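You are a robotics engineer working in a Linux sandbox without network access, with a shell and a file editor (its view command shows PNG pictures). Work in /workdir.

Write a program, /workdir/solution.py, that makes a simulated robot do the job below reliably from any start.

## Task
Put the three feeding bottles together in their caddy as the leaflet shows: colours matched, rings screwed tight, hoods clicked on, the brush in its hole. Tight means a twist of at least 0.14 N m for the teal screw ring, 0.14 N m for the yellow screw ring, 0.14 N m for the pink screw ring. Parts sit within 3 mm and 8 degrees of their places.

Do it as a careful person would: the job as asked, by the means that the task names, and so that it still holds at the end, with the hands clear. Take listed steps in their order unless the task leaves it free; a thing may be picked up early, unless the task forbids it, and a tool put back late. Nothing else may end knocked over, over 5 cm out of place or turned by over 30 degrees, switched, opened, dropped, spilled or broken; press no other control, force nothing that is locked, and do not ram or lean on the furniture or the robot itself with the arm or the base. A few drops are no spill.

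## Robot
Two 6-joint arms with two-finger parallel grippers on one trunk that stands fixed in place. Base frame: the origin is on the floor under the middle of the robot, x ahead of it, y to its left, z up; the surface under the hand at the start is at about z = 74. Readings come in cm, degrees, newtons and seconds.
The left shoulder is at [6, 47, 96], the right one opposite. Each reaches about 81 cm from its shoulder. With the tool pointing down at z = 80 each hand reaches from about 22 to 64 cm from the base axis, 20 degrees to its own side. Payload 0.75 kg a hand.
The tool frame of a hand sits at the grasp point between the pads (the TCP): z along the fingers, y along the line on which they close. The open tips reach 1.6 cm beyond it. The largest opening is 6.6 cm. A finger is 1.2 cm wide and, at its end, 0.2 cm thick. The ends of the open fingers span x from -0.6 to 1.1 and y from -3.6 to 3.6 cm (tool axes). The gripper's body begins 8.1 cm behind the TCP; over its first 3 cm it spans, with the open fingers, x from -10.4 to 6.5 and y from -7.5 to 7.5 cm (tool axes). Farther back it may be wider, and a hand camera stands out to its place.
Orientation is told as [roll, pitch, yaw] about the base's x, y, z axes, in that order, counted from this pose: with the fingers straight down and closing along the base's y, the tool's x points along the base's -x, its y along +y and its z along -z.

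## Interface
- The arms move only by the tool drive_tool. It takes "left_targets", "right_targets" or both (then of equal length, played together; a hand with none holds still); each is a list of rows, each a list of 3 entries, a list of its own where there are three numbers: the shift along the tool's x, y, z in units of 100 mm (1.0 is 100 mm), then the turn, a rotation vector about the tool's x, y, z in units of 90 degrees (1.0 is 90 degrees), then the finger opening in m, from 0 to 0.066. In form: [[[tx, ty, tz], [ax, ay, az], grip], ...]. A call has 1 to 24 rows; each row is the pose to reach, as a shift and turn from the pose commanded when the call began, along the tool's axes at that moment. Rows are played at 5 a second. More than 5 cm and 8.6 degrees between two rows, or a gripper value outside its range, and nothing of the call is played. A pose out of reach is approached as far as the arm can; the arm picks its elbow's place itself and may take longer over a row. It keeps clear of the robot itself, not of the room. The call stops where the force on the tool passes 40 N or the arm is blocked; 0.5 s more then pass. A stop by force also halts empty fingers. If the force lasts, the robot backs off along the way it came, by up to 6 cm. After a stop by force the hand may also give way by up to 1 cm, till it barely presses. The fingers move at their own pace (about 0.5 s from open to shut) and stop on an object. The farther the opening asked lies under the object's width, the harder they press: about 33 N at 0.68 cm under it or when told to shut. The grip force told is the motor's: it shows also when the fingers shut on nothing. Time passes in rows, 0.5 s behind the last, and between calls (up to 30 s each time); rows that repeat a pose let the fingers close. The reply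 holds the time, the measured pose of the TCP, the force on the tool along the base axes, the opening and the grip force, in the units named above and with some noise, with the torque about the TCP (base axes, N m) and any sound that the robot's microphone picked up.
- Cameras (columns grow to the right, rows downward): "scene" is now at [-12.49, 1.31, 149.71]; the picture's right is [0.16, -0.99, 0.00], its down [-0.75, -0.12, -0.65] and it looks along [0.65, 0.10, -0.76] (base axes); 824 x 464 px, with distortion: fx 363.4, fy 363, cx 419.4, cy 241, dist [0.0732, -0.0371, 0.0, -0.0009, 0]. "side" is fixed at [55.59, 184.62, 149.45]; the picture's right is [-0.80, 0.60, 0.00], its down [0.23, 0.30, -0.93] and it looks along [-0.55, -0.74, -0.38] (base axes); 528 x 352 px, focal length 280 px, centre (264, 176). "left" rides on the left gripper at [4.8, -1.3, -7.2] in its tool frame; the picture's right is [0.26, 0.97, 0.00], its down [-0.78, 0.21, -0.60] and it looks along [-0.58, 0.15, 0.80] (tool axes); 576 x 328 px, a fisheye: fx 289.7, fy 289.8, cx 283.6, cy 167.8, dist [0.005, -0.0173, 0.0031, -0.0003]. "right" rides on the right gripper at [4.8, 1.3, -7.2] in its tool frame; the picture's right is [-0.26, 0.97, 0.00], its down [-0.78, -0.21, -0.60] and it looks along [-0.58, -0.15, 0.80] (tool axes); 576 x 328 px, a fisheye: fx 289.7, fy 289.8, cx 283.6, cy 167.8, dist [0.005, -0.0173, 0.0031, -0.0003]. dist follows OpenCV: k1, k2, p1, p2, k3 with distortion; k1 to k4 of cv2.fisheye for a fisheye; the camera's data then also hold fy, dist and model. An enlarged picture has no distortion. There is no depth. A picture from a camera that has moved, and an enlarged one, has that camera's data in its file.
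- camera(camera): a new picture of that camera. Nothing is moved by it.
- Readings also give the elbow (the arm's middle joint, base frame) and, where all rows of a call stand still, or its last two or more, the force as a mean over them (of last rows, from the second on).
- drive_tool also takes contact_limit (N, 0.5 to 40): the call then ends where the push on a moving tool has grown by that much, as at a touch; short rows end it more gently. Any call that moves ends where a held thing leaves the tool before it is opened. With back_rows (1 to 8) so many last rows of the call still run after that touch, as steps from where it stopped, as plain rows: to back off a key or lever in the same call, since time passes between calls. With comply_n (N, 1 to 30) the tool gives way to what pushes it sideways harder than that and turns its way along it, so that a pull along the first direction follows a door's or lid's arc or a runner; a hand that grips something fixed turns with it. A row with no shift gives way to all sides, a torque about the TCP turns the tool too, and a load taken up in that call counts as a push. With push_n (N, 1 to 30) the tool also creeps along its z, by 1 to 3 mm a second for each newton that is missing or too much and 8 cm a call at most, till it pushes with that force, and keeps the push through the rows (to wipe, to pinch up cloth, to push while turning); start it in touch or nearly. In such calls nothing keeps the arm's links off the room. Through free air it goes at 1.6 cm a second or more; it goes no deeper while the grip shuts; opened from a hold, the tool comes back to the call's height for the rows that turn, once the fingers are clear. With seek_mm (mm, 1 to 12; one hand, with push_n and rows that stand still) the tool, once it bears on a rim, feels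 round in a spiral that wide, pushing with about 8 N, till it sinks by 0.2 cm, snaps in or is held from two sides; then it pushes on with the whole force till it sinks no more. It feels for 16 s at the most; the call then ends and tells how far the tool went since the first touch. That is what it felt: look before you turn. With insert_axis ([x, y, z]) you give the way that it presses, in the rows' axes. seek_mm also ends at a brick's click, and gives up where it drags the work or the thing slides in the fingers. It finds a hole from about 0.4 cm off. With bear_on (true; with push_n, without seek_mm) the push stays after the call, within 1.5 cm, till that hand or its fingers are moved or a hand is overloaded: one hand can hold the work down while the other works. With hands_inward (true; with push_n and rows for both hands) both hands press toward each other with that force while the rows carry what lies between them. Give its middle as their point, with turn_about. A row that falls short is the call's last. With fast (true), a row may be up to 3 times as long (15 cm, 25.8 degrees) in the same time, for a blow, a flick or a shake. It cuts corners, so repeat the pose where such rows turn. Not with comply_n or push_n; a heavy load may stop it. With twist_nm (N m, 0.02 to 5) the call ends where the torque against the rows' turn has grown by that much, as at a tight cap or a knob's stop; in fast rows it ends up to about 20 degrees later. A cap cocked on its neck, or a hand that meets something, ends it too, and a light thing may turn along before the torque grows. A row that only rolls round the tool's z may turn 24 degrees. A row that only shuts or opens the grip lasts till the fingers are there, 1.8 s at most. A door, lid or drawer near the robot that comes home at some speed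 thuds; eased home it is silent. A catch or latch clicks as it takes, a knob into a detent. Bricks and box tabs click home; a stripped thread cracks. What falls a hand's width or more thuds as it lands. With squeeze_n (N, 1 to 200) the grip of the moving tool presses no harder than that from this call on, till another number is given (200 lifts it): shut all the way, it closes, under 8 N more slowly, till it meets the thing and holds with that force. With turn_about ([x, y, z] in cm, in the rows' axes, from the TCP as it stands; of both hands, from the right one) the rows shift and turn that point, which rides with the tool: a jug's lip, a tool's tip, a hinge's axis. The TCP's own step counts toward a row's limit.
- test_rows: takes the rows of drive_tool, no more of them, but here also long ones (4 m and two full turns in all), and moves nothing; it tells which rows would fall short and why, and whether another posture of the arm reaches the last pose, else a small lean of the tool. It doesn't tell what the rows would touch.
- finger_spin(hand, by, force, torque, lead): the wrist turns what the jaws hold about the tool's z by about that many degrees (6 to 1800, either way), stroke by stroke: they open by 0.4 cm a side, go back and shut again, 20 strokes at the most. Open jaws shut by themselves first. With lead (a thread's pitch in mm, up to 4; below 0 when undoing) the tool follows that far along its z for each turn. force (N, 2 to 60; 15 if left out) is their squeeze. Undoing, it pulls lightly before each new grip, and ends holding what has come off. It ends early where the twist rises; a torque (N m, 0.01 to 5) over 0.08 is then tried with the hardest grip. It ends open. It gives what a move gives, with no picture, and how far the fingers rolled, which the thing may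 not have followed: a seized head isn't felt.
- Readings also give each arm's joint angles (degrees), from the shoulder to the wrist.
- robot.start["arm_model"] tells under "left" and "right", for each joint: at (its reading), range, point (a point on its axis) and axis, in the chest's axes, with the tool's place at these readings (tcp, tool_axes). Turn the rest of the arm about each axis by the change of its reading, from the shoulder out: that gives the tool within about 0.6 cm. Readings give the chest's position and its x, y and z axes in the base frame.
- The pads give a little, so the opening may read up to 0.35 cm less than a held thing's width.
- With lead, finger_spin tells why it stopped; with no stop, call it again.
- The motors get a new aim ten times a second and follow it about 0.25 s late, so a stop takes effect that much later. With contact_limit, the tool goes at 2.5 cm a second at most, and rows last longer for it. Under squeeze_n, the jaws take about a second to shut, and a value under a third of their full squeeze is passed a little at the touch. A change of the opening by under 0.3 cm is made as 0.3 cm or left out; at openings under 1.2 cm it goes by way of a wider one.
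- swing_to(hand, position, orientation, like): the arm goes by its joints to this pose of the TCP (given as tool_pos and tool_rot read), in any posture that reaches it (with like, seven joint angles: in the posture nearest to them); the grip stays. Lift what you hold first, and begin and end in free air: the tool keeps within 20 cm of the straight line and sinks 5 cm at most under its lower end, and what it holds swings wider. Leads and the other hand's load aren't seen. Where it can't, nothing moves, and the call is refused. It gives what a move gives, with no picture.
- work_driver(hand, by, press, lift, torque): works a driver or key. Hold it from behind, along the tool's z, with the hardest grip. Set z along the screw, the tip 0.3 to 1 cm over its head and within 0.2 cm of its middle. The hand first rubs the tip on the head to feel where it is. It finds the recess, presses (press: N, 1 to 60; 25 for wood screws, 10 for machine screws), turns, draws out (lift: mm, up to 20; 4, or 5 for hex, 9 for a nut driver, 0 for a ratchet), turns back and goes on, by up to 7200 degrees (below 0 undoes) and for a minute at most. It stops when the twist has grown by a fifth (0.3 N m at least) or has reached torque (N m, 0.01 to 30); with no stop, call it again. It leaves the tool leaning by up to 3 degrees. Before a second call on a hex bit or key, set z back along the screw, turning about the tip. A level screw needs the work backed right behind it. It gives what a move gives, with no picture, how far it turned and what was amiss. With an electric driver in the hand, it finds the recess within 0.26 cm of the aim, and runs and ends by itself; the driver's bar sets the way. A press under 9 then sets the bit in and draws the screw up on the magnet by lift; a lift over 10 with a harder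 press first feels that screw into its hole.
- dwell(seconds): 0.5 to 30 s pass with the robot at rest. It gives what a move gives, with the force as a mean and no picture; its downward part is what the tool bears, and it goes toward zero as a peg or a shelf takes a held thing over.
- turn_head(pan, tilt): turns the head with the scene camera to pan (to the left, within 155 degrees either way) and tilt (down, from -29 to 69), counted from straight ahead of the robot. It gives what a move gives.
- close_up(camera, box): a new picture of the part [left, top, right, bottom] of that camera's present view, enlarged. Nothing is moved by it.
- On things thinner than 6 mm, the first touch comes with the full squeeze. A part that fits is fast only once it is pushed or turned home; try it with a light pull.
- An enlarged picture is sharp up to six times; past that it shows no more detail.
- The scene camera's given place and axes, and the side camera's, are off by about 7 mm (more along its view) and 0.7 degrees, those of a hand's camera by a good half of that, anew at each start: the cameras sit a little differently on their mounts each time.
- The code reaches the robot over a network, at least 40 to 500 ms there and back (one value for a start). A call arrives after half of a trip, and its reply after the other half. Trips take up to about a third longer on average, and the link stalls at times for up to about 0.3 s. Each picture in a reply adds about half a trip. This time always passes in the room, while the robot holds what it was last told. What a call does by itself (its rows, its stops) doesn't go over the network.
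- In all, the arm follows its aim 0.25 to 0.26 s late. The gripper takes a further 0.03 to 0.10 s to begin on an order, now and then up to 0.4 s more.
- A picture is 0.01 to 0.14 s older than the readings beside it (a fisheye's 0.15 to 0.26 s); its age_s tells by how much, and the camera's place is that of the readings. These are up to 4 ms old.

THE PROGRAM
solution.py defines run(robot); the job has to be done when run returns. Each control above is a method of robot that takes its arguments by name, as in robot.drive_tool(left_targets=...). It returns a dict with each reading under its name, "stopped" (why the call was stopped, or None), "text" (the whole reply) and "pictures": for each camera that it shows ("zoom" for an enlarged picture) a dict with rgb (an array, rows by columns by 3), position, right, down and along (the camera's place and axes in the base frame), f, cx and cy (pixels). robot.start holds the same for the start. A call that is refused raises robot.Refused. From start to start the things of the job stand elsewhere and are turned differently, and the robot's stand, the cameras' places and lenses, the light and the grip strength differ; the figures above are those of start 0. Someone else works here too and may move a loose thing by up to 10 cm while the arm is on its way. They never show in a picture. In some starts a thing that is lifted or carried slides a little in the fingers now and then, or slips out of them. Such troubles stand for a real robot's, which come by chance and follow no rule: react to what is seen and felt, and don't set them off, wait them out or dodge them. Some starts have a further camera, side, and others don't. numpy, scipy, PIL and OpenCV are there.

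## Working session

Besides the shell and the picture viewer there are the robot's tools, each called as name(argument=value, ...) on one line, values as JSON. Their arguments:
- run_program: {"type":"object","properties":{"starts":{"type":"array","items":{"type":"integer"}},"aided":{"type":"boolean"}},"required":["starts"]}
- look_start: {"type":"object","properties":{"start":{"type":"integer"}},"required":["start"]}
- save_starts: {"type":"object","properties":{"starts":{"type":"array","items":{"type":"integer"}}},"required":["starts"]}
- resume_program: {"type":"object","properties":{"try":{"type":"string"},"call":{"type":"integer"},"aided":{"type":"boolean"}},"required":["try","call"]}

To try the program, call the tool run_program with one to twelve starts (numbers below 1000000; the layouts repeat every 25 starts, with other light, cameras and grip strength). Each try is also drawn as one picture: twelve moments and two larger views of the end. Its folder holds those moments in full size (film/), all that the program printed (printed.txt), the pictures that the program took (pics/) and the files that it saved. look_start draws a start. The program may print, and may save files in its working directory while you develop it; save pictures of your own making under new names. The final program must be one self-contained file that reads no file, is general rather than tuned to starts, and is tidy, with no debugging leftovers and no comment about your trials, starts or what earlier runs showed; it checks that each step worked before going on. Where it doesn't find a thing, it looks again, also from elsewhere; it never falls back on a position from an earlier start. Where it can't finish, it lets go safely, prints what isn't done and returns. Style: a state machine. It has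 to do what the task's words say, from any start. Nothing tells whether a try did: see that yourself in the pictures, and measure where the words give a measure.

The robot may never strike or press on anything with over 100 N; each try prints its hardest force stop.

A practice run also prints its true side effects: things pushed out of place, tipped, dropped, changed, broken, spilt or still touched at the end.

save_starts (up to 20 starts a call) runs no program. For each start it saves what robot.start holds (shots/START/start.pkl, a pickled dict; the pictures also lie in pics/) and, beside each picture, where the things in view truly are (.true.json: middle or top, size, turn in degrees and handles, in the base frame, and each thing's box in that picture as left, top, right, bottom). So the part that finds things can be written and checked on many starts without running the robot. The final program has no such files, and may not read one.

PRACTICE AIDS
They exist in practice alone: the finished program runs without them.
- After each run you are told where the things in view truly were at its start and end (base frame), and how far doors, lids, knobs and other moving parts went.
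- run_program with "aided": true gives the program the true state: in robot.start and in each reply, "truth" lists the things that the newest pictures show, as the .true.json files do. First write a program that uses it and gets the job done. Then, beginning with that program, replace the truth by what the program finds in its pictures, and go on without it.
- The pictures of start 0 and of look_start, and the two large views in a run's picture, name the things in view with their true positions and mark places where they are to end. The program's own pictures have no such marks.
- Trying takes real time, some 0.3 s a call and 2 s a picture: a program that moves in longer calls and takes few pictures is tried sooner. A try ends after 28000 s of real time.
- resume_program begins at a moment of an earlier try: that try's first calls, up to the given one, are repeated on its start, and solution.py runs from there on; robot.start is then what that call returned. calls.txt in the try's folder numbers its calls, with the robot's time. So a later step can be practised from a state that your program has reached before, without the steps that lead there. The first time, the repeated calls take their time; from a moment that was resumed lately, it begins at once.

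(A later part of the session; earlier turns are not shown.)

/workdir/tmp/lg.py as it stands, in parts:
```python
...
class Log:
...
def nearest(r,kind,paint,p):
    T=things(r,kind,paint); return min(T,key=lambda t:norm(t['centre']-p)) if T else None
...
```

```bash
cd /workdir; sed -n 290,360p src/g_job.py; cat runs/030_start135/notes.txt | cut -c1-220 | head -120
```

```text
        Where the held part hides the caddy from there, its place at the last review stands."""
        arm, scene, tried = self.arm, self.scene, []
        for _ in range(2):
            lookout, shown = self.caddy_view(tool, target, tried)
            if shown.sum() < 55:
                return
            tried.append(lookout)
            self.travel(arm, lookout)
            view = self.look(arm, np.vstack([apply(scene.caddy, CADDY_EDGES[shown]), ball(target, 1)]), 14)
            fit = camera_by_caddy(view, inverse(scene.caddy) @ view.camera, shown, max(0.4 * shown.sum(), 35),
                                  np.array([2, 2, 0.1, 0.2, 0.2, 2]))
            note("caddy?", shown.sum(), fit and (view.camera @ inverse(fit[0]) @ inverse(scene.caddy) @ pose(position=target))[:3, 3] - target)  # dev
            if fit:
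                scene.move_caddy(levelled(view.camera @ inverse(fit[0])))
                return
        if not self.reviewed:
            self.stage = None
            raise Setback("the caddy is not where it was")

    def in_place(self, part, views, slack=1.0):
        """Whether the views show a part sitting straight at its pose; None where they do not show it."""
        masks = [self.scene.unexplained(view, part.paint, [part]) for view in views]
        place, share = self.scene.tracked(part, part.pose, views, (0.3, 0.3, 0.3, 4, 4, 4))
        cover, sight = self.scene.agreement(part.kind, place, views, masks, [part])
        off = middle_of(part.kind, place) - part.middle
        across = max(norm(np.cross(off, unit(part.middle - view.eye))) for view in views)
        note("in place?", part, off, f"across {across:.2f} tilt {angle(place[:3, 2], UP):.1f} share {share:.2f} cover {cover:.2f} sight {sight:.2f}")  # dev
        straight = across < 0.38 * slack and angle(place[:3, 2], UP) < 6 * slack
        return None if sight < 0.2 else bool(straight and cover > 0.5 and share > 0.27 / slack ** 2)

    # -- seats

    def seat(self, kind, hole):
        along = BRUSH_HOLE_Y if kind == "brush" else DOTS[hole, 1]
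        return self.scene.caddy @ pose(position=[0, along, FITTINGS[kind].height])

    def hole_for(self, part):
        """The hole of a part's colour, or else the nearest one that lacks such a part."""
        if part.paint in COLOURS:
            return self.colours.index(part.paint)
        taken = [other.hole for other in self.scene.parts if other.kind == part.kind and other.seated]
        return min(set(range(3)) - set(taken), key=lambda hole: abs(DOTS[hole, 1] - self.scene.local(part.middle)[1]))

    def over_seat(self):
        """Whether the part in work was last known straight over the seat that it is meant for."""
        return self.hole is not None and self.part.pose is not None and norm((self.part.pose - self.place)[:2, 3]) < 3

    def uppermost(self, hole):
        return [part for part in self.scene.parts if part.seated and part.hole == hole and part.kind != "brush"][-1:]

    # -- states

    def begin(self):
        for arm in self.arms:
            self.park(arm)
        return self.find_caddy

    def find_caddy(self):
        """Find the caddy with each hand's camera, and calibrate that arm on it."""
        for arm in self.arms:
            for distance, azimuth, tilt in itertools.product((42, 36, 48), (40, 25, 55), (25, 15)):
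                tool = looking_at(arm, self.scene.caddy[:3, 3], distance, -azimuth * arm.side, tilt, 30 * arm.side)
                if arm.ease(tool) > 0:
                    self.travel(arm, tool)
                    if self.sight(arm, 60):
                        break
            else:
                return self.finish
            self.learn(arm)
        return self.survey

[0 0s] STATE begin 
[2 4s] STATE find_caddy 
[97 199s] STATE survey 
[146 280s] lost []
[146 280s] STATE choose 
[146 280s] move purple vent right 65 0 2.1 hole None [ 45.55 -27.55  75.48]
[146 280s] STATE inspect purple vent
[151 324s] follow purple vent [60.07  1.11 75.37] [ 0.59 -0.77  0.25] moved [ 0.32 -0.06 -0.02] share 0.79 cover 0.97 sight 0.94
[154 330s] follow purple vent [59.84  1.2  75.51] [ 0.59 -0.77  0.25] moved [-0.24  0.08  0.15] share 0.82 cover 0.95 sight 0.97
[154 330s] STATE take purple vent
[157 333s] follow purple vent [59.8   1.19 75.55] [ 0.59 -0.77  0.25] moved [-0.02  0.    0.02] share 0.81 cover 0.95 sight 1.00
[164 343s] gripped 0.0 of 2.1 [-0.2  -0.12 -0.27]
[164 343s] SETBACK the fingers missed the purple vent
[164 343s] STATE recover purple vent
[167 348s] STATE search purple vent
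[173 359s] search purple vent True [64.76  3.72 75.85] lost []
[173 359s] STATE choose purple vent
[173 359s] STATE review purple vent
[180 377s] caddy [array([ 0.02, -0.03,  0.01]), array([ 0.01,  0.02, -0.04])]
[180 377s] STATE choose purple vent
[180 377s] move teal bottle left 35 0 5.4 hole 0 [53.74  9.75 75.7 ]
[180 377s] STATE inspect teal bottle
[183 385s] follow teal bottle [43.18 19.02 74.99] [-0.01 -0.01  1.  ] moved [-0.22 -0.44 -0.16] share 0.87 cover 1.00 sight 0.99
[186 391s] follow teal bottle [43.38 19.4  75.17] [-0. -0.  1.] moved [0.2  0.41 0.19] share 0.54 cover 0.96 sight 0.75
[186 391s] STATE take teal bottle
[189 394s] follow teal bottle [43.36 19.42 75.16] [-0. -0.  1.] moved [-0.01  0.02 -0.01] share 0.56 cover 0.95 sight 0.69
[194 401s] gripped 5.23 of 5.4 [-0.04 -0.06 -0.22]
[197 404s] in hand [3.89 0.01 5.22] [-0.57 -0.   -0.82] moved [ 0.07  0.01 -0.01] 0.2 share 0.82 gap 5.23
[197 404s] STATE carry teal bottle
[201 415s] caddy? 99 [0.02 0.08 0.2 ]
[204 418s] in hand [3.81 0.04 5.24] [-0.56 -0.   -0.83] moved [-0.08  0.02  0.02] 0.7 share 0.72 gap 5.21
[204 418s] STATE insert teal bottle
[205 420s] line up [-0.   -0.03 -0.01] 0.013678585457611803 0.08600847341688143
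[206 422s] peck 1.5 miss 0 lag 0.12 [0.05 0.04 1.62] [0.9, -1.2, 2.8]
[207 424s] peck -0.2 miss 0 lag 0.21 [ 0.12 -0.03  0.21] [-2.4, 1.9, 5.8]
[207 424s] STATE release teal bottle
[211 430s] in place? teal bottle [ 0.22 -0.19  0.07] across 0.27 tilt 1.5 share 0.53 cover 0.98 sight 0.66
[211 430s] STATE choose teal bottle
[211 430s] move yellow bottle left 45 0 5.4 hole 1 [53.68  1.33 75.7 ]
[211 430s] STATE inspect yellow bottle
[214 438s] follow yellow bottle [58.36 39.21 76.43] [ 0.08  1.   -0.  ] moved [ 0.1   0.22 -0.26] share 0.62 cover 0.94 sight 1.00
[217 444s] follow yellow bottle [58.19 39.17 76.76] [0.09 1.   0.02] moved [-0.15 -0.04  0.39] share 0.70 cover 0.84 sight 0.93
[217 444s] STATE take yellow bottle
[220 447s] follow yellow bottle [58.2  39.14 76.8 ] [0.09 1.   0.02] moved [ 0.01 -0.03  0.03] share 0.69 cover 0.88 sight 1.00
[225 454s] gripped 5.21 of 5.4 [ 0.02 -0.06 -0.19]
[228 457s] in hand [ 5.01 -0.01  4.52] [-0.73  0.01 -0.68] moved [ 0.16 -0.01  0.08] 1.8 share 0.75 gap 5.21
[228 457s] STATE carry yellow bottle
[232 468s] caddy? 89 [ 0.02 -0.07  0.17]
[235 472s] in hand [ 4.9  -0.    4.47] [-0.71  0.   -0.7 ] moved [-0.11  0.01 -0.04] 1.4 share 0.78 gap 5.21
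[235 472s] STATE insert yellow bottle
[236 474s] line up [ 0.1   0.06 -0.02] 0.016773889539834386 0.22469569581992413
[237 476s] line up [0.03 0.   0.19] -0.19099767715539429 0.546080631067005
[238 478s] peck 1.5 miss 0 lag 0.13 [0.06 0.02 1.63] [-0.2, -0.3, 2.3]
[239 480s] peck -0.2 miss 0 lag 0.20 [0.03 0.09 0.2 ] [-5.3, 5.5, 5.6]
[239 480s] STATE release yellow bottle
[243 486s] in place? yellow bottle [ 0.33  0.17 -0.02] across 0.23 tilt 0.6 share 0.61 cover 0.96 sight 0.69
[243 486s] STATE choose yellow bottle
[243 486s] move pink bottle left 35 0 5.4 hole None [39.65  2.39 75.13]
[243 486s] STATE inspect pink bottle
[248 510s] follow pink bottle [33.17 32.61 75.16] [-0.    0.02  1.  ] moved [-0.11 -0.05  0.1 ] share 0.85 cover 0.98 sight 1.00
[251 515s] follow pink bottle [33.19 32.69 75.17] [-0.    0.01  1.  ] moved [0.02 0.06 0.01] share 0.80 cover 0.97 sight 1.00
[251 515s] STATE take pink bottle
[254 519s] follow pink bottle [33.19 32.71 75.17] [-0.    0.01  1.  ] moved [-0.    0.01 -0.  ] share 0.78 cover 0.96 sight 1.00
[259 526s] gripped 5.3 of 5.4 [ 0.05 -0.07  0.01]
[262 528s] in hand [ 3.81 -0.05  5.56] [-0.55  0.02 -0.83] moved [-0.   -0.05  0.03] 1.1 share 0.70 gap 5.3
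[262 528s] STATE carry pink bottle
[266 539s] in hand [ 3.85 -0.06  5.51] [-0.56  0.02 -0.83] moved [ 0.05 -0.01 -0.05] 0.5 share 0.75 gap 5.3
[266 539s] STATE set_down pink bottle
[271 547s] follow pink bottle [39.69  2.06 75.11] [-0.01  0.    1.  ] moved [ 0.01 -0.15 -0.09] share 0.89 cover 0.96 sight 1.00
[271 547s] STATE choose pink bottle
[271 547s] move pink bottle right 35 0 5.4 hole 2 [53.62 -7.24 75.7 ]
[271 547s] STATE inspect pink bottle
[276 562s] follow pink bottle [39.44  2.46 75.11] [-0.   -0.01  1.  ] moved [-0.24  0.37  0.01] share 0.93 cover 0.99 sight 1.00
[280 571s] follow pink bottle [39.56  2.18 75.31] [ 0.   -0.01  1.  ] moved [ 0.12 -0.27  0.2 ] share 0.70 cover 0.95 sight 1.00
[280 571s] STATE take pink bottle
[283 574s] follow pink bottle [39.56  2.19 75.3 ] [-0.   -0.01  1.  ] moved [ 0.    0.01 -0.01] share 0.75 cover 0.96 sight 1.00
[288 581s] gripped 5.3 of 5.4 [ 0.01 -0.02  0.07]
[291 584s] in hand [ 3.99 -0.03  5.57] [-0.58  0.   -0.81] moved [-0.   -0.03  0.11] 0.4 share 0.75 gap 5.3
[291 584s] STATE carry pink bottle
[294 588s] caddy? 122 [0.01 0.01 0.15]
[297 592s] in hand [ 3.97 -0.03  5.57] [-0.58  0.01 -0.81] moved [-0.02 -0.    0.  ] 0.2 share 0.69 gap 5.3
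[297 592s] STATE insert pink bottle
[298 595s] line up [ 0.11  0.08 -0.08] 0.08138056088074563 0.10282088906257576
[299 597s] line up [-0.02  0.02  0.04] -0.0383669547973966 0.11033084215838
[300 599s] peck 1.5 miss 0 lag -0.02 [ 0.02 -0.01  1.48] [1.0, -0.2, 2.2]
[301 601s] peck -0.2 miss 0 lag 0.21 [0.11 0.06 0.21] [-3.9, -2.5, 7.1]
[301 601s] STATE release pink bottle
[305 606s] in place? pink bottle [0.15 0.1  0.17] across 0.25 tilt 0.1 share 0.54 cover 0.98 sight 0.67
[305 606s] STATE choose pink bottle
[305 606s] STATE review pink bottle
[312 621s] caddy [array([-0.05, -0.02, -0.01]), array([-0.1 ,  0.08,  0.08])]
[312 621s] in place? teal bottle [-0.05 -0.08  0.26] across 0.15 tilt 1.3 share 0.26 cover 0.92 sight 1.07
[312 621s] in place? yellow bottle [ 0.19 -0.05  0.17] across 0.26 tilt 1.6 share 0.38 cover 0.88 sight 1.10
[312 621s] in place? pink bottle [-0.05  0.    0.22] across 0.14 tilt 3.1 share 0.37 cover 0.94 sight 1.13
[312 621s] STATE choose pink bottle
[312 621s] move purple vent left 25 0 2.1 hole 0 [53.7  9.8 80.3]
[312 621s] STATE inspect purple vent
[315 628s] follow purple vent [49.34 37.72 74.16] [-0.01  0.    1.  ] moved [ 0.02  0.13 -0.03] share 0.76 cover 0.95 sight 1.00
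[318 635s] follow purple vent [49.33 37.65 74.23] [-0.01 -0.    1.  ] moved [-0.04 -0.09  0.07] share 0.75 cover 0.97 sight 1.00
[318 635s] STATE take purple vent
[321 638s] follow purple vent [49.34 37.65 74.24] [-0.01 -0.    1.  ] moved [ 0.01 -0.    0.01] share 0.74 cover 0.96 sight 1.00
[327 646s] gripped 1.99 of 2.1 [ 0.18 -0.03 -0.01]
[330 649s] in hand [3.31 0.09 7.77] [-0.4  -0.01 -0.91] moved [-0.22  0.09  0.2 ] 1.5 share 0.84 gap 1.99
[330 649s] STATE carry purple vent
[333 654s] caddy? 102 [ 0.07 -0.03  0.17]
[336 659s] in hand [3.52 0.07 7.65] [-0.43 -0.01 -0.9 ] moved [ 0.21 -0.02 -0.13] 1.8 share 0.74 gap 1.99
[336 659s] STATE insert purple vent
[337 663s] line up [-0.11 -0.03 -0.12] 0.11992450519828424 0.361969905558783
[338 665s] line up [-0.01 -0.08 -0.01] 0.011345316248423387 0.17398973467104412
[339 667s] line up [0.19 0.07 0.06] -0.05945309935226817 0.35432248163270297
[340 668s] peck 0.0 miss 0 lag 0.19 [ 0.06 -0.07  0.19] [0.2, 0.5, 4.9]
[340 668s] STATE release purple vent
[344 674s] in place? purple vent [ 0.1  -0.13  0.07] across 0.18 tilt 0.2 share 0.72 cover 0.87 sight 0.96
[344 674s] STATE choose purple vent
[344 674s] move purple vent right 65 180 2.1 hole 2 [53.61 -7.23 80.3 ]
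[344 674s] STATE inspect purple vent
[348 697s] follow purple vent [36.83 -5.89 75.41] [-1.   -0.04  0.08] moved [-0.09 -0.02  0.03] share 0.75 cover 0.93 sight 1.00
[351 703s] follow purple vent [36.86 -5.87 75.48] [-0.99 -0.04  0.09] moved [0.03 0.04 0.11] share 0.85 cover 0.99 sight 1.00
[351 703s] STATE take purple vent
[354 706s] follow purple vent [36.85 -5.86 75.48] [-0.99 -0.04  0.09] moved [-0.    0.01 -0.  ] share 0.87 cover 0.98 sight 1.00
```

```bash
cd /workdir; cat src/e_scene.py; cat tmp/lg.py tmp/sh.py tmp/sub.py tmp/t55.py
```

```text
# ---------------------------------------------------------------- the scene

# The caddy stands on a mat that carries three pegs and the brush's stand (in the caddy's first axes).
MAT_LOW, MAT_HIGH = np.array([-22.2, -38.3, -4.0]), np.array([10.9, 33.6, -3.0])
PEG = Shape([(0, 0), (1.05, 0), (1.05, 5.5), (0, 5.5)])
BRUSH_STAND = Shape([(0.65, 0), (1.2, 0), (1.2, 2), (0.65, 2)])
POSTS = [(PEG, (-16.0, 20.25)), (PEG, (-5.5, 20.25)), (PEG, (5.0, 20.25)), (BRUSH_STAND, (-15.0, -14.8))]
# The leaflet leans back; its axes start at the middle one of the three discs printed on it.
DISC_LEVEL, DISC_RADIUS, DISC_PITCH, LEAFLET_LEAN = 1.15, 1.6, 5.1, 29
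LEAFLET_LOW, LEAFLET_HIGH = np.array([0, -12.4, -5.8]), np.array([12, 29.8, 25.0])
# The plate that carries the arms, with the margin that the robot keeps from it (in the base frame).
ROBOT_PLATE = np.array([[-25, -64, 70], [17.8, 64, 83.8]])
# Room that is kept out of until it has been seen.
UNSEEN = np.array([[-35, -70, -4], [40, 70, 9.5]])
LEAFLET_UNSEEN = np.array([[16, -40, -4], [40, 40, 22]])
# Swings and slides in the fingers from which a held part is looked for.
SLIPS = [(0, 0), (14, 0), (-14, 0), (0, 0.7), (0, -0.7), (30, 0), (-30, 0)]


class Part:
    def __init__(self, kind, paint):
        self.kind, self.paint = kind, paint
        self.pose = None
        self.seated = False
        self.hole = None
        self.fast = False
        self.turned = self.pushes = 0

    def __str__(self):
        return f"{self.paint} {self.kind}"

    @property
    def middle(self):
        return middle_of(self.kind, self.pose)

    @property
    def done(self):
        return self.seated and (self.fast or self.kind not in ("ring", "hood"))


class Scene:
    """What is known of the work place: the fixtures and where each part is."""

    def __init__(self, caddy):
        self.parts = [Part(kind, paint) for kind, paints in PAINTS.items() for paint in paints]
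        self.boxes = {"unseen": (caddy, *UNSEEN), "leaflet": (caddy, *LEAFLET_UNSEEN)}
        self.anchor(caddy)

    def anchor(self, caddy):
        """Put the fixtures where this pose of the caddy has them."""
        self.caddy = self.frame = caddy
        self.table, self.mat = caddy[2, 3] + MAT_LOW[2], caddy[2, 3] + MAT_HIGH[2]
        self.boxes.update(caddy=(caddy, CADDY_LOW, CADDY_HIGH), mat=(caddy, MAT_LOW, MAT_HIGH),
                          robot=(pose(), *ROBOT_PLATE))
        self.posts = [(shape, caddy @ pose(position=[*place, MAT_HIGH[2]])) for shape, place in POSTS]

    def move_caddy(self, caddy):
        """The caddy has slid to this pose, with all that sits in it."""
        for part in self.parts:
            if part.seated:
                part.pose = caddy @ inverse(self.caddy) @ part.pose
        self.caddy = caddy
        self.boxes["caddy"] = (caddy, CADDY_LOW, CADDY_HIGH)

    def local(self, point):
        return (point - self.frame[:3, 3]) @ self.frame[:3, :3]

    def spot(self, x, y, z=MAT_HIGH[2]):
        return self.frame[:3, 3] + self.frame[:3, :3] @ [x, y, z]

    def floor_at(self, point):
        local = self.local(point)[:2]
        return self.mat if np.all((local > MAT_LOW[:2]) & (local < MAT_HIGH[:2])) else self.table

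    def find_leaflet(self, views):
        rows = [row_of_dots(view, self.caddy[2, 3] + DISC_LEVEL, DISC_RADIUS, DISC_PITCH) for view in views]
        rows = [row[0] for row in rows if row and 10 < self.local(row[0][:3, 3])[0] < 29]
        if rows:
            row = np.median(rows, 0)
            axes = about(2, math.degrees(math.atan2(row[1, 0], row[0, 0]))) @ about(1, LEAFLET_LEAN)
            self.boxes["leaflet"] = (pose(axes, row[:3, 3]), LEAFLET_LOW, LEAFLET_HIGH)

    # -- room

    def height(self, points):
        """The distance of points from the table and the mat."""
        return self.clearance(points, ["caddy", "leaflet", "unseen", "robot", PEG, BRUSH_STAND, *self.parts])

    def solids(self, without=()):
        return ([post for post in self.posts if post[0] not in without]
                + [(BODIES[part.kind], part.pose) for part in self.parts
                   if part.pose is not None and part not in without])

    def clearance(self, points, without=(), cap=6.0):
        """The distance of points from everything known, up to a cap."""
        flat = points.reshape(-1, 3)
        least = np.minimum(flat[:, 2] - self.table, cap) if "table" not in without else np.full(len(flat), cap)
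        for name, (place, low, high) in self.boxes.items():
            if name not in without:
                beyond = abs(apply(inverse(place), flat) - (low + high) / 2) - (high - low) / 2
                near = np.maximum(np.maximum(beyond[:, 0], beyond[:, 1]), beyond[:, 2]) < cap
                beyond = beyond[near]
                least[near] = np.minimum(least[near], norm(np.maximum(beyond, 0)) + np.minimum(beyond.max(1), 0))
        x, y, z = flat.T.copy()
        for shape, place in self.solids(without):
            centre, reach = apply(place, shape.centre[None])[0], shape.radius + cap
            near = np.flatnonzero(z < centre[2] + reach)
            near = near[(x[near] - centre[0]) ** 2 + (y[near] - centre[1]) ** 2 < reach ** 2]
            if len(near):
                least[near] = np.minimum(least[near], shape.distance(apply(inverse(place), flat[near])))
        return least.reshape(points.shape[:-1])

    def hidden(self, eye, rays, depths, without=()):
        """Which rays meet something known before their depth."""
        blocked = np.zeros(len(rays), bool)
        for shape, place in self.solids(without):
            miss, depth = passing(shape, place, eye, rays, 0.1)
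            blocked |= (miss < 0.1) & (depth < depths)
        for name, (place, low, high) in self.boxes.items():
            way = rays @ place[:3, :3] + 1e-9
            crossings = (np.array([low, high])[:, None] - apply(inverse(place), eye[None])) / way
            enters, leaves = crossings.min(0).max(1), crossings.max(0).min(1)
            blocked |= (enters < leaves) & (enters > 0) & (enters < depths) & (name not in without)
        return blocked

    def in_sight(self, arm, tool, gap, points, without=()):
        """Which points the hand's camera shows from a tool pose."""
        eye = (tool @ arm.camera_mount())[:3, 3]
        return (in_picture(arm, tool, gap, points)
                & ~self.hidden(eye, unit(points - eye), norm(points - eye) - 0.4, without))

    def unrest(self, kind, place):
        """How far a part at this pose floats over everything or sinks into something."""
        skin = apply(place, SKINS[kind])
        hollow = ["caddy"] * (kind in ("bottle", "brush")) + [part for part in self.parts if part.seated]
        return max(self.clearance(skin).min(), -self.clearance(skin, hollow).min(), 0)

    # -- measuring a part by its edges

    def traced(self, part, place, view, scale):
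        """The points of a placed part's contour that a view shows, their normals, their misses and their merits."""
        back = np.linalg.inv(place)
        points, normals, outermost = contour(part.kind, apply(back, view.eye[None])[0])
        points, normals = apply(place, points), unit(normals @ back[:3, :3])
        shown = view.inside(view.pixels(points), 8) & self.in_sight(view.arm, view.tool, view.gap, points, [part])
        if shown.sum() < 10:
            return np.zeros((0, 3)), np.zeros((0, 3)), np.zeros(0), np.zeros(0)
        points, normals = points[shown], normals[shown]
        return points, normals, *edges_near(view, part.paint, points, normals, outermost[shown], scale)

    def tracked(self, part, start, views, spread, axes=np.eye(3), squash=np.eye(4)):
        """A part's pose fitted to the edges near a start, and the share of its contour that fits.

        spread tells how far it may lie from the start, in the given axes."""
        middle = pose(position=PAINTED[part.kind].centre)
        first = at = start @ middle
        basis = np.kron(np.eye(2), axes)
        stiffness = basis @ np.diag(np.array(spread, float) ** -2) @ basis.T
        for scale in (0.3, 0.2, 0.12, 0.08, 0.05, 0.035, 0.025, 0.025):
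            found = [self.traced(part, squash @ at @ inverse(middle), view, scale) for view in views]
            points, normals, miss, merit = map(np.concatenate, zip(*found))
            if not len(points):
                return start, 0.0
            slope = np.c_[normals, np.radians(np.cross(points - at[:3, 3], normals))]
            drift, step = np.r_[at[:3, 3] - first[:3, 3], turn_of(at[:3, :3] @ first[:3, :3].T)], np.zeros(6)
            for _ in range(3):
                fit = 1 / (1 + ((miss - slope @ step) / scale) ** 2)
                weight = 60 / len(miss) * merit * (fit / scale) ** 2
                step = np.linalg.solve(slope.T @ (weight[:, None] * slope) + stiffness,
                                       slope.T @ (weight * miss) - stiffness @ drift)
            at = nudged(at, step)
        return at @ inverse(middle), np.mean(merit * fit)

    def in_hand(self, part, view):
        """The pose of a part that may have slid or swung between the fingers, and the share that fits.

        A picture hardly tells how the slim brush leans toward the camera; it keeps its lean unless it has moved."""
        shape, tool, held = PAINTED[part.kind], view.tool, inverse(view.tool) @ part.pose
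        pinched = view.gap / TEAT_WIDTH if part.kind == "teat" and 2 < view.gap < TEAT_WIDTH else 1
        squash = tool @ np.diag([1, pinched, 1, 1]) @ inverse(tool)
        eyes, rays = edge_rays([view], [self.unexplained(view, part.paint, [part])], part.middle,
                               shape.radius + 2, 300)
        if len(rays) < 30:
            return part.pose, 0.0
        eyes, rays, best = apply(inverse(tool), eyes), rays @ tool[:3, :3], (part.pose, 0.0)
        for (swing, slide), by_colour in itertools.product(SLIPS, (False, True)):
            start = pose(about(1, swing), [0, 0, slide]) @ held
            if by_colour:
                start = fit_shape(shape, start, eyes, rays, (0.8, 0.5, 0.3, 0.2, 0.12, 0.08), (1, 0.15, 1, 2, 12, 2))[0]
            place, share = self.tracked(part, tool @ start, [view], (0.5, 0.2, 0.5, 3, 8, 3), tool[:3, :3], squash)
            if share > best[1] + 0.02:
                best = place, share
            if by_colour and best[1] > 0.7:
                break
        if part.kind == "brush":
            foot = best[0][:3, 3]
            sight = unit(foot - view.eye)
            shift = np.cross(sight, np.cross(foot - part.pose[:3, 3], sight))
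            if norm(shift) < 0.5:
                return shifted(part.pose, shift), best[1]
        return best

    # -- finding the parts

    def agreement(self, kind, place, views, masks, without=()):
        """How well a placed part covers its colour (0 to 1), and how many views' worth of it is in sight."""
        shape, centre = PAINTED[kind], middle_of(kind, place)
        spots = np.stack(np.meshgrid(*[np.linspace(-1, 1, 30) * (shape.radius + 0.6)] * 2, [0]), -1).reshape(-1, 3)
        hits = total = sight = 0.0
        for view, mask in zip(views, masks):
            points = centre + spots @ frame_on(centre - view.eye).T
            if not view.inside(view.pixels(points)).any():
                continue
            miss, depth = passing(shape, place, view.eye, unit(points - view.eye))
            points, miss, depth = points[miss < 0.5], miss[miss < 0.5], depth[miss < 0.5]
            pixels, within = view.pixels(points), miss < 0
            painted = view.shows(mask, pixels)
            plain = view.shows(view.readable if kind == "ring" else ~view.blind, pixels)
            if (plain & within).any():
                plain &= (painted & within) | ~self.hidden(view.eye, unit(points - view.eye), depth, without)
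                hits += np.sum(painted & within) / within.sum()
                total += np.sum(plain & (within | painted)) / within.sum()
                sight += np.sum(plain & within) / within.sum()
        return hits / max(total, 0.05), sight

    def unexplained(self, view, paint, without=()):
        """The pixels of a colour that no known part accounts for."""
        mask = view.masks[paint]
        pixels = np.argwhere(mask[1::3, 1::3])
        taken = np.zeros(mask[1::3, 1::3].shape, np.uint8)
        for part in self.parts:
            if part.paint == paint and part.pose is not None and part not in without and len(pixels):
                shape = SOLID_BOTTLE if part.kind == "bottle" else BODIES[part.kind]
                rays = view.rays(3 * pixels[:, ::-1] + 1)
                under = passing(shape, part.pose, view.eye, rays, 0.2)[0] < 0.15
                for upper in without if part.seated else ():
                    under &= passing(BODIES[upper.kind], upper.pose, view.eye, rays)[0] > 0.5
                taken[tuple(pixels[under].T)] = 1
        taken = cv2.dilate(cv2.resize(taken, mask.shape[::-1], interpolation=cv2.INTER_NEAREST), np.ones((5, 5)))
        return mask & (taken == 0)

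    def patches(self, views, masks):
        """The thickest points of coloured patches over the work place, thickest first: (view number, pixel)."""
        found = []
        for number, (view, mask) in enumerate(zip(views, masks)):
            whole = filled(mask).astype(np.uint8)
            thickness = cv2.distanceTransform(whole, cv2.DIST_L2, 3)
            _, labels, stats, _ = cv2.connectedComponentsWithStats(whole)
            for label in np.flatnonzero(stats[1:, 4] > 60) + 1:
                pixel = np.unravel_index(np.argmax(thickness * (labels == label)), mask.shape)
                place = view.on_level(pixel[::-1], self.table + 3)
                scale, local = norm(place - view.eye) / view.lens["f"], self.local(place)
                if (stats[label, 4] * scale ** 2 > 2.4 and thickness[pixel] * scale > 0.3
                        and MAT_LOW[0] - 7 < local[0] < 38 and abs(local[1]) < 66):
                    found.append((-thickness[pixel] * scale, number, pixel[::-1]))
        return [(number, np.array(pixel, float)) for _, number, pixel in sorted(found)]

    def guesses(self, kinds, view, mask, pixel):
        """Placed parts whose outline fits the patch at a pixel of one view: (kind, pose).

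        A lying bottle's sleeve looks much alike both ways round, so both are given."""
        floor = self.floor_at(view.on_level(pixel, self.table + 2.5))
        eyes, rays = edge_rays([view], [mask], view.on_level(pixel, floor + 2), 4 + 3 * ("vent" in kinds), 100)
        fits = {}
        for kind in kinds if len(rays) > 15 else ():
            shape = PAINTED[kind]
            for tilt in RESTS[kind]:
                for azimuth in range(0, 360, 45) if tilt % 180 else [0]:
                    start = resting(kind, [0, 0, floor], tilt, azimuth)
                    thick = apply(start, np.array([[0, 0, 6.2 if kind == "vent" else shape.centre[2]]]))[0]
                    if kind == "bottle":
                        thick -= shape.width * unit(np.cross(start[:3, 2], np.cross(view.rays(pixel), start[:3, 2])))
                    start = shifted(start, view.on_level(pixel, thick[2]) - thick)
                    place, share = fit_shape(shape, start, eyes, rays, (1.2, 0.8, 0.5, 0.3, 0.2, 0.12),
                                             (3, 3, 0.25, 6, 6, 30))
                    fits.setdefault((kind, tilt), []).append((share, kind, place))
        fits = [max(same, key=lambda fit: fit[0]) for same in fits.values()]
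        best = max([fit[0] for fit in fits], default=0)
        fits = [fit[1:] for fit in fits if fit[0] > max(0.25, 0.7 * best)]
        lying = [place for kind, place in fits if kind == "bottle" and place[2, 2] < 0.7]
        return fits + [("bottle", turned_over("bottle", place)) for place in lying]

    def judged(self, kind, place, views, masks, spread):
        """A pose fitted to all the views, and its merit; None where it does not hold up."""
        place, share = refined(kind, place, views, masks, spread)
        cover, sight = self.agreement(kind, place, views, masks)
        unrest = self.unrest(kind, place)
        if cover < 0.64 or sight < 0.5 or unrest > 0.85:
            return None
        doubt = 0.04 / sight + 0.2 * max(unrest - 0.3, 0)
        return cover + 0.3 * share - doubt + 0.04 * (place[2, 2] > 0.85), kind, place

    def candidates(self, paint, views, former):
        """Placed parts that would explain the patches of a colour, best first: (merit, kind, pose)."""
        masks = [self.unexplained(view, paint) for view in views]
        kinds = [kind for kind in PAINTS if paint in PAINTS[kind]]
        found = [self.judged(kind, place, views, masks, (1, 1, 0.3, 6, 6, 6)) for kind, place in former]
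        tried = []
        for number, pixel in self.patches(views, masks):
            view = views[number]
            spot, ray = view.on_level(pixel, self.table + 3), view.rays(pixel)
            settled = any(fit and fit[0] > 1.05 and norm(np.cross(middle_of(*fit[1:]) - view.eye, ray)) < 3.2
                          for fit in found[len(former):])
            if not settled and sum(norm(spot - old) < 2.5 for old in tried) < 3:
                tried.append(spot)
                found += [self.judged(kind, place, views, masks, (3, 3, 0.6, 10, 10, 10))
                          for kind, place in self.guesses(kinds, view, masks[number], pixel)]
        return sorted(filter(None, found), key=lambda fit: -fit[0])

    def search(self, paint, views, former, out_of_sight):
        """Give the patches of a colour to the parts that are lost or out of sight; gives the parts found."""
        free = [part for part in self.parts if part.paint == paint and (part.pose is None or part in out_of_sight)]
        known = [(part.kind, former[part]) for part in free if part in former]
        found, spots = [], []
        for merit, kind, place in self.candidates(paint, views, known) if free else ():
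            spot = middle_of(kind, place)

            def remoteness(part):
                if part in former:
                    return norm(middle_of(kind, former[part]) - spot)
                return 15 if part.pose is None else 20 + norm(part.middle - spot)

            if all(norm(spot - other) > 3.2 or merit > rival for other, rival in spots):
                owners = [part for part in free if part.kind == kind and part not in found
                          and (part.pose is None or merit > 0.95)]
                spots.append((spot, np.inf if owners else merit - 0.08))
                if owners:
                    found.append(min(owners, key=remoteness))
                    found[-1].pose = place
        return found

    def observe(self, views, target=None):
        """Bring the loose parts up to date with these views; gives those that were seen."""
        seen, out_of_sight, former = [], [], {}
        for part in self.parts:
            if part.pose is not None and not part.seated:
                masks = [self.unexplained(view, part.paint, [part]) for view in views]
                cover, sight = self.agreement(part.kind, part.pose, views, masks, [part])
                if sight < 0.5:
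                    out_of_sight.append(part)
                elif cover > 0.62 and part is not target:
                    seen.append(part)
                else:
                    former[part] = part.pose
        for part in former:
            part.pose = None
        paints = dict.fromkeys(part.paint for part in self.parts)
        while paints:
            found = [part for paint in paints for part in self.search(paint, views, former, out_of_sight)]
            seen, out_of_sight = seen + found, [part for part in out_of_sight if part not in found]
            paints = dict.fromkeys(part.paint for part in self.parts if part.pose is None and found)
        return seen
from ld import *
import re,os,zlib,io
_dev=open('/workdir/src/x_dev.py').read()
exec(_dev[_dev.index('class Pk'):_dev.index('View.__getstate__')])
class Tap: pass
class Log:
    def __init__(s,run,st):
        s.dir=sorted(glob.glob(f'/workdir/runs/{int(run):03d}_start{st}')+glob.glob(f'/workdir/runs/{int(run):03d}_start{st}_*'))[0];s.d=pickle.load(open(s.dir+'/log.pkl','rb'));s.st=st
        s.robot=Rb();s.robot.start=s.d['start'];s.calls={c[0]:c for c in s.d['log']}
        s.files=dict(zip(list(s.d['views'])[::-1],sorted(glob.glob(s.dir+'/pics/*_zoom.png'),key=lambda f:-int(os.path.basename(f).split('_')[0]))))
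    def job(s,n=None,name=None):
        global TAP;TAP=s.robot
        sn=[x for x in s.d['snaps'] if (n is None or x[0]<=n) and (name is None or x[2]==name)][-1]
        return Uk(io.BytesIO(zlib.decompress(sn[3]))).load()
    def view(s,n,job,own=False):
        e=s.d['views'][n];v=View.__new__(View);v.arm=job.arms[HANDS.index(e['hand'])];v.lens=e['lens'];v.q=e['q'];v.gap=e['gap'];v.outlines={};v.tints={};v.number=n
        v.rgb=cv2.imread(s.files[n])[:,:,::-1].copy()
        if own: v.arm.calibration=e['cal']
        v.update();return v
    def views(s,a,b,job): return [s.view(n,job) for n in s.d['views'] if a<n<=b]
    def span(s,name,k=0):
        S=s.d['snaps'];i=[i for i,x in enumerate(S) if x[2]==name][k];return S[i][0],S[i+1][0]
def brief(sc,T,tol=.6,atol=8):
    b=[t for k,c,t in T if k=='brush'][0]['centre'];off=sc.caddy[:3,3]-[b[0]+15,b[1]+14.8,78];out=[]
    for p in sc.parts:
        if p.pose is None: out.append(f'{p}: LOST');continue
        t=min([t for k,cc,t in T if k==p.kind and cc==p.paint],key=lambda t:norm(t['centre']-cen(p)))
        e=cen(p)-t['centre']-off;a=angle(p.pose[:3,2],UP)
        if norm(e)>tol or abs(a-t['tilt'])>atol: out.append(f"{p}: {e.round(1)} {a:.0f}/{t['tilt']}")
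    return f'off {off[:2]} '+'; '.join(out)
def things(r,kind=None,paint=None):
    return [t for t in r.get('truth',[]) if t['name'].split()[-1] in ('bottle','tube','teat','ring','hood','brush') and (kind is None or kind_of(t['name'])[0]==kind) and (paint is None or kind_of(t['name'])[1]==paint)]
def nearest(r,kind,paint,p):
    T=things(r,kind,paint); return min(T,key=lambda t:norm(t['centre']-p)) if T else None
def offset(L):
    j=L.job(name='choose');b=[t for c in L.d['log'][:150] for t in things(c[3],'brush')][0]['centre']
    return np.array([b[0]+15,b[1]+14.8,78])-j.scene.frame[:3,3]
def noted(L,key):
    for line in L.d['notes']:
        w=line.split('] ',1)[1]
        if w.startswith(key): yield int(line[1:].split()[0]),w
from lg import *
# usage: sh.py run start cols size n... (suffix o: overlay of next snapshot)
L=Log(sys.argv[1],sys.argv[2]);ims=[]
for a in sys.argv[5:]:
    n=int(a.rstrip('om'));S=[x for x in L.d['snaps'] if x[0]>=n][0];j=L.job(S[0],S[2]);v=L.view(n,j)
    if a[-1]=='o':
        if j.held is not None: j.part.pose=v.tool@j.held
        im=overlay(v,j.scene,.15)
    elif a[-1]=='m': im=painted(v)[::-1,::-1]
    else: im=v.rgb[::-1,::-1]
    im=np.ascontiguousarray(im);cv2.putText(im,a,(5,30),0,1,(0,0,255),2);ims.append(im)
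grid(ims,int(sys.argv[3]),size=int(sys.argv[4]))
def sub(f,a,b):
    f='/workdir/src/'+f
    s=open(f).read();assert s.count(a)==1,(f,a,s.count(a));open(f,'w').write(s.replace(a,b))
from lg import *
# ring yaw against bottle yaw while screwing and at the end
for st in sys.argv[2:]:
    L=Log(sys.argv[1],st);S=L.d['snaps'];done=set()
    for i,s in enumerate(S):
        if s[2]!='screw': continue
        p=L.job(s[0],'screw').part;paint=p.paint
        if paint in done: continue
        done.add(paint)
        end=[x[0] for x in S[i:] if x[2]=='choose' and [q for q in L.job(x[0],'choose').scene.parts if str(q)==str(p)][0].fast][0]
        rel=[];zs=[];ns=[]
        for n in range(s[0]-6,L.d['log'][-1][0]+1):
            r=L.calls[n][3];a=things(r,'ring',paint);b=things(r,'bottle',paint)
            if a and b: rel.append(a[0]['yaw']-b[0]['yaw']);zs.append(a[0]['centre'][2]-b[0]['centre'][2]);ns.append(n)
        rel=np.array(rel);ns=np.array(ns);d=(np.diff(rel)+200)%360-200;tot=-np.r_[0,np.cumsum(d)]
        k=np.searchsorted(ns,end)-1
        print(st,paint,'n',len(ns),'total at end of screw',tot[k].round(0),'max',tot.max().round(0),'final',tot[-1].round(0),'dz',round(zs[0],1),round(zs[k],1),round(zs[-1],1),'rel',rel[-1].round(0))
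```

```bash
cd /workdir/tmp; export OMP_NUM_THREADS=1 OPENBLAS_NUM_THREADS=1; python3 sh.py 30 135 3 520 151o 154o 157o 170o 173o; cat > t60.py <<'E'
from lg import *
L=Log(30,135)
for n in range(146,175):
    c=L.calls[n];r=c[3]
    t=nearest(r,'vent','purple',np.array([62,0,76]))
    print(n,c[1],r.get('right_tool_pos'),r.get('right_tool_rot'),r.get('right_contact_force'),r.get('right_finger_gap'),r.get('heard'),t and (t['centre'],t['tilt'],t['yaw']))
E
python3 t60.py; python3 t55.py 30 121 122 123 124 129 130 131 133 134 140 141 2>&1 | tail -40
```

```text
146 close_up None None None None None ([62.0, -1.1, 76.3], 76, 36.0)
147 drive_tool [28.4, -46.34, 112.34] [3.5, -1.8, -0.6] [0.0, 0.5, 0.2] 6.6 None ([62.0, -1.1, 76.3], 76, 36.0)
148 drive_tool [56.88, -11.99, 92.22] [13.0, -29.2, -33.4] [-8.2, -6.7, -0.3] 6.6 None ([62.0, -1.1, 76.3], 76, 36.0)
149 drive_tool [54.44, -1.39, 84.41] [24.3, -29.4, -39.1] [-7.2, -8.8, 1.6] 6.6 None ([62.0, -1.1, 76.3], 76, 36.0)
150 dwell [54.45, -1.37, 84.42] [24.4, -29.4, -39.1] [-7.2, -8.9, 2.2] 6.6 None ([62.0, -1.1, 76.3], 76, 36.0)
151 close_up None None None None None ([62.0, -1.1, 76.3], 76, 36.0)
152 drive_tool [62.3, -9.72, 83.25] [45.8, 6.2, -38.1] [-4.9, -2.0, 1.9] 3.19 None ([62.0, -1.1, 76.3], 76, 36.0)
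153 dwell [62.3, -9.73, 83.22] [45.7, 6.2, -38.1] [-1.9, -1.3, 3.5] 3.19 None ([62.0, -1.1, 76.3], 76, 36.0)
154 close_up None None None None None ([62.0, -1.1, 76.3], 76, 36.0)
155 drive_tool [63.33, -7.18, 80.94] [45.3, 6.2, -38.1] [-11.6, -6.1, 1.8] 3.19 None ([62.0, -1.1, 76.3], 76, 36.0)
156 dwell [63.35, -7.16, 80.95] [45.4, 6.2, -38.1] [-10.2, -6.2, 2.2] 3.19 None ([62.0, -1.1, 76.3], 76, 36.0)
157 close_up None None None None None ([62.0, -1.1, 76.3], 76, 36.0)
158 drive_tool [63.35, -7.14, 80.95] [45.4, 6.2, -38.0] [-8.8, -4.3, 2.0] 3.19 None ([62.0, -1.1, 76.3], 76, 36.0)
159 drive_tool [63.41, -6.87, 80.7] [44.7, 7.1, -38.0] [-10.5, -5.5, 2.4] 3.19 None ([62.0, -1.1, 76.3], 76, 36.0)
160 drive_tool [63.56, -7.0, 80.77] [44.7, 7.1, -38.0] [-11.3, -6.1, 2.4] 3.19 None ([62.0, -1.1, 76.3], 76, 36.0)
161 drive_tool [64.48, -5.12, 78.79] [45.1, 7.0, -37.8] [-12.6, -7.9, 4.1] 3.19 None ([62.0, -1.0, 76.3], 76, 34.0)
162 drive_tool [64.78, -4.92, 79.59] [46.1, 6.5, -37.6] [-18.9, -9.8, 6.4] 3.19 None ([62.2, -0.8, 76.3], 75, 34.0)
163 drive_tool [64.35, -5.14, 78.41] [45.3, 7.2, -37.5] [7.3, 3.7, 7.5] 3.19 None ([64.6, 4.4, 75.7], 85, -118.0)
164 drive_tool [64.29, -5.27, 78.33] [44.8, 7.7, -37.9] [-7.8, -3.9, 6.9] 0.0 None ([64.6, 4.4, 75.7], 85, -118.0)
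165 dwell [64.28, -5.27, 78.32] [44.8, 7.7, -37.9] [-7.6, -4.8, 6.1] 0.0 None ([64.6, 4.4, 75.7], 85, -118.0)
166 drive_tool [64.28, -5.27, 78.3] [44.8, 7.7, -37.8] [4.4, 1.0, 11.5] 3.19 None ([64.6, 4.4, 75.7], 85, -118.0)
167 drive_tool [61.95, -9.54, 83.47] [44.9, 7.5, -38.1] [12.0, 5.1, -4.5] 3.19 None ([64.6, 4.4, 75.7], 85, -118.0)
168 drive_tool [47.54, -5.07, 103.23] [4.5, -19.7, 18.3] [4.5, 4.4, -1.3] 3.19 None ([64.6, 4.4, 75.7], 85, -118.0)
169 dwell [47.5, -5.09, 103.28] [4.5, -19.7, 18.4] [2.6, 1.9, -2.4] 3.19 None ([64.6, 4.4, 75.7], 85, -118.0)
170 close_up None None None None None ([64.6, 4.4, 75.7], 85, -118.0)
171 drive_tool [55.81, -14.61, 103.44] [2.2, -23.4, 68.8] [-0.6, -1.7, 0.4] 3.19 None ([64.6, 4.4, 75.7], 85, -118.0)
172 dwell [55.84, -14.64, 103.43] [2.3, -23.5, 68.8] [2.0, 1.5, 2.2] 3.19 None ([64.6, 4.4, 75.7], 85, -118.0)
173 close_up None None None None None ([64.6, 4.4, 75.7], 85, -118.0)
174 drive_tool [41.92, -11.64, 102.89] [4.4, -31.5, 46.1] [7.3, 6.3, 1.0] 3.19 None ([64.6, 4.4, 75.7], 85, -118.0)
121 teal n 558 total at end of screw 719.0 max 720.0 final 720.0 dz 7.7 5.6 5.6 rel 130.0
121 yellow n 449 total at end of screw 719.0 max 720.0 final 720.0 dz 7.8 5.6 5.6 rel 132.0
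121 pink n 297 total at end of screw 720.0 max 720.0 final 720.0 dz 7.8 5.6 5.6 rel -141.0
122 teal n 640 total at end of screw 721.0 max 721.0 final 721.0 dz 7.6 5.6 5.6 rel -164.0
122 yellow n 493 total at end of screw 720.0 max 720.0 final 720.0 dz 7.8 5.6 5.6 rel -139.0
122 pink n 348 total at end of screw 720.0 max 720.0 final 720.0 dz 7.8 5.6 5.6 rel -18.0
123 teal n 675 total at end of screw 720.0 max 720.0 final 720.0 dz 7.7 5.6 5.6 rel 215.0
123 yellow n 530 total at end of screw 720.0 max 720.0 final 720.0 dz 7.8 5.6 5.6 rel -3.0
123 pink n 324 total at end of screw 719.0 max 720.0 final 720.0 dz 7.6 5.6 5.6 rel -250.0
124 teal n 686 total at end of screw 719.0 max 720.0 final 719.0 dz 7.8 5.6 5.6 rel -245.0
124 yellow n 499 total at end of screw 719.0 max 719.0 final 719.0 dz 7.6 5.6 5.6 rel 9.0
124 pink n 364 total at end of screw 719.0 max 720.0 final 720.0 dz 7.7 5.6 5.6 rel 228.0
129 teal n 539 total at end of screw 719.0 max 720.0 final 720.0 dz 7.9 5.6 5.6 rel 51.0
129 yellow n 418 total at end of screw 720.0 max 720.0 final 720.0 dz 7.8 5.6 5.6 rel 279.0
129 pink n 307 total at end of screw 720.0 max 720.0 final 720.0 dz 7.9 5.6 5.6 rel 44.0
130 teal n 531 total at end of screw 721.0 max 721.0 final 720.0 dz 7.3 5.6 5.6 rel 95.0
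130 yellow n 407 total at end of screw 720.0 max 720.0 final 719.0 dz 7.8 5.6 5.6 rel 1.0
130 pink n 264 total at end of screw 720.0 max 721.0 final 720.0 dz 7.7 5.6 5.6 rel 92.0
131 teal n 601 total at end of screw 719.0 max 720.0 final 720.0 dz 7.7 5.6 5.6 rel 85.0
131 yellow n 474 total at end of screw 720.0 max 721.0 final 720.0 dz 7.7 5.6 5.6 rel -261.0
131 pink n 347 total at end of screw 719.0 max 720.0 final 719.0 dz 7.7 5.6 5.6 rel -71.0
133 teal n 536 total at end of screw 721.0 max 721.0 final 721.0 dz 7.6 5.6 5.6 rel -142.0
133 yellow n 415 total at end of screw 719.0 max 719.0 final 719.0 dz 7.3 5.6 5.6 rel 170.0
133 pink n 286 total at end of screw 720.0 max 721.0 final 720.0 dz 7.7 5.6 5.6 rel 204.0
134 teal n 570 total at end of screw 721.0 max 721.0 final 721.0 dz 7.8 5.6 5.6 rel 39.0
134 yellow n 448 total at end of screw 720.0 max 721.0 final 721.0 dz 7.6 5.6 5.6 rel -108.0
134 pink n 277 total at end of screw 721.0 max 721.0 final 720.0 dz 7.9 5.6 5.6 rel 80.0
140 teal n 537 total at end of screw 720.0 max 721.0 final 721.0 dz 7.8 5.6 5.6 rel -184.0
140 yellow n 427 total at end of screw 720.0 max 721.0 final 720.0 dz 7.6 5.6 5.6 rel -15.0
140 pink n 295 total at end of screw 719.0 max 720.0 final 719.0 dz 7.7 5.6 5.6 rel 3.0
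141 teal n 506 total at end of screw 720.0 max 721.0 final 720.0 dz 7.7 5.6 5.6 rel -306.0
141 yellow n 398 total at end of screw 720.0 max 721.0 final 721.0 dz 7.7 5.6 5.6 rel -51.0
141 pink n 273 total at end of screw 719.0 max 720.0 final 719.0 dz 7.3 5.6 5.6 rel 238.0
```

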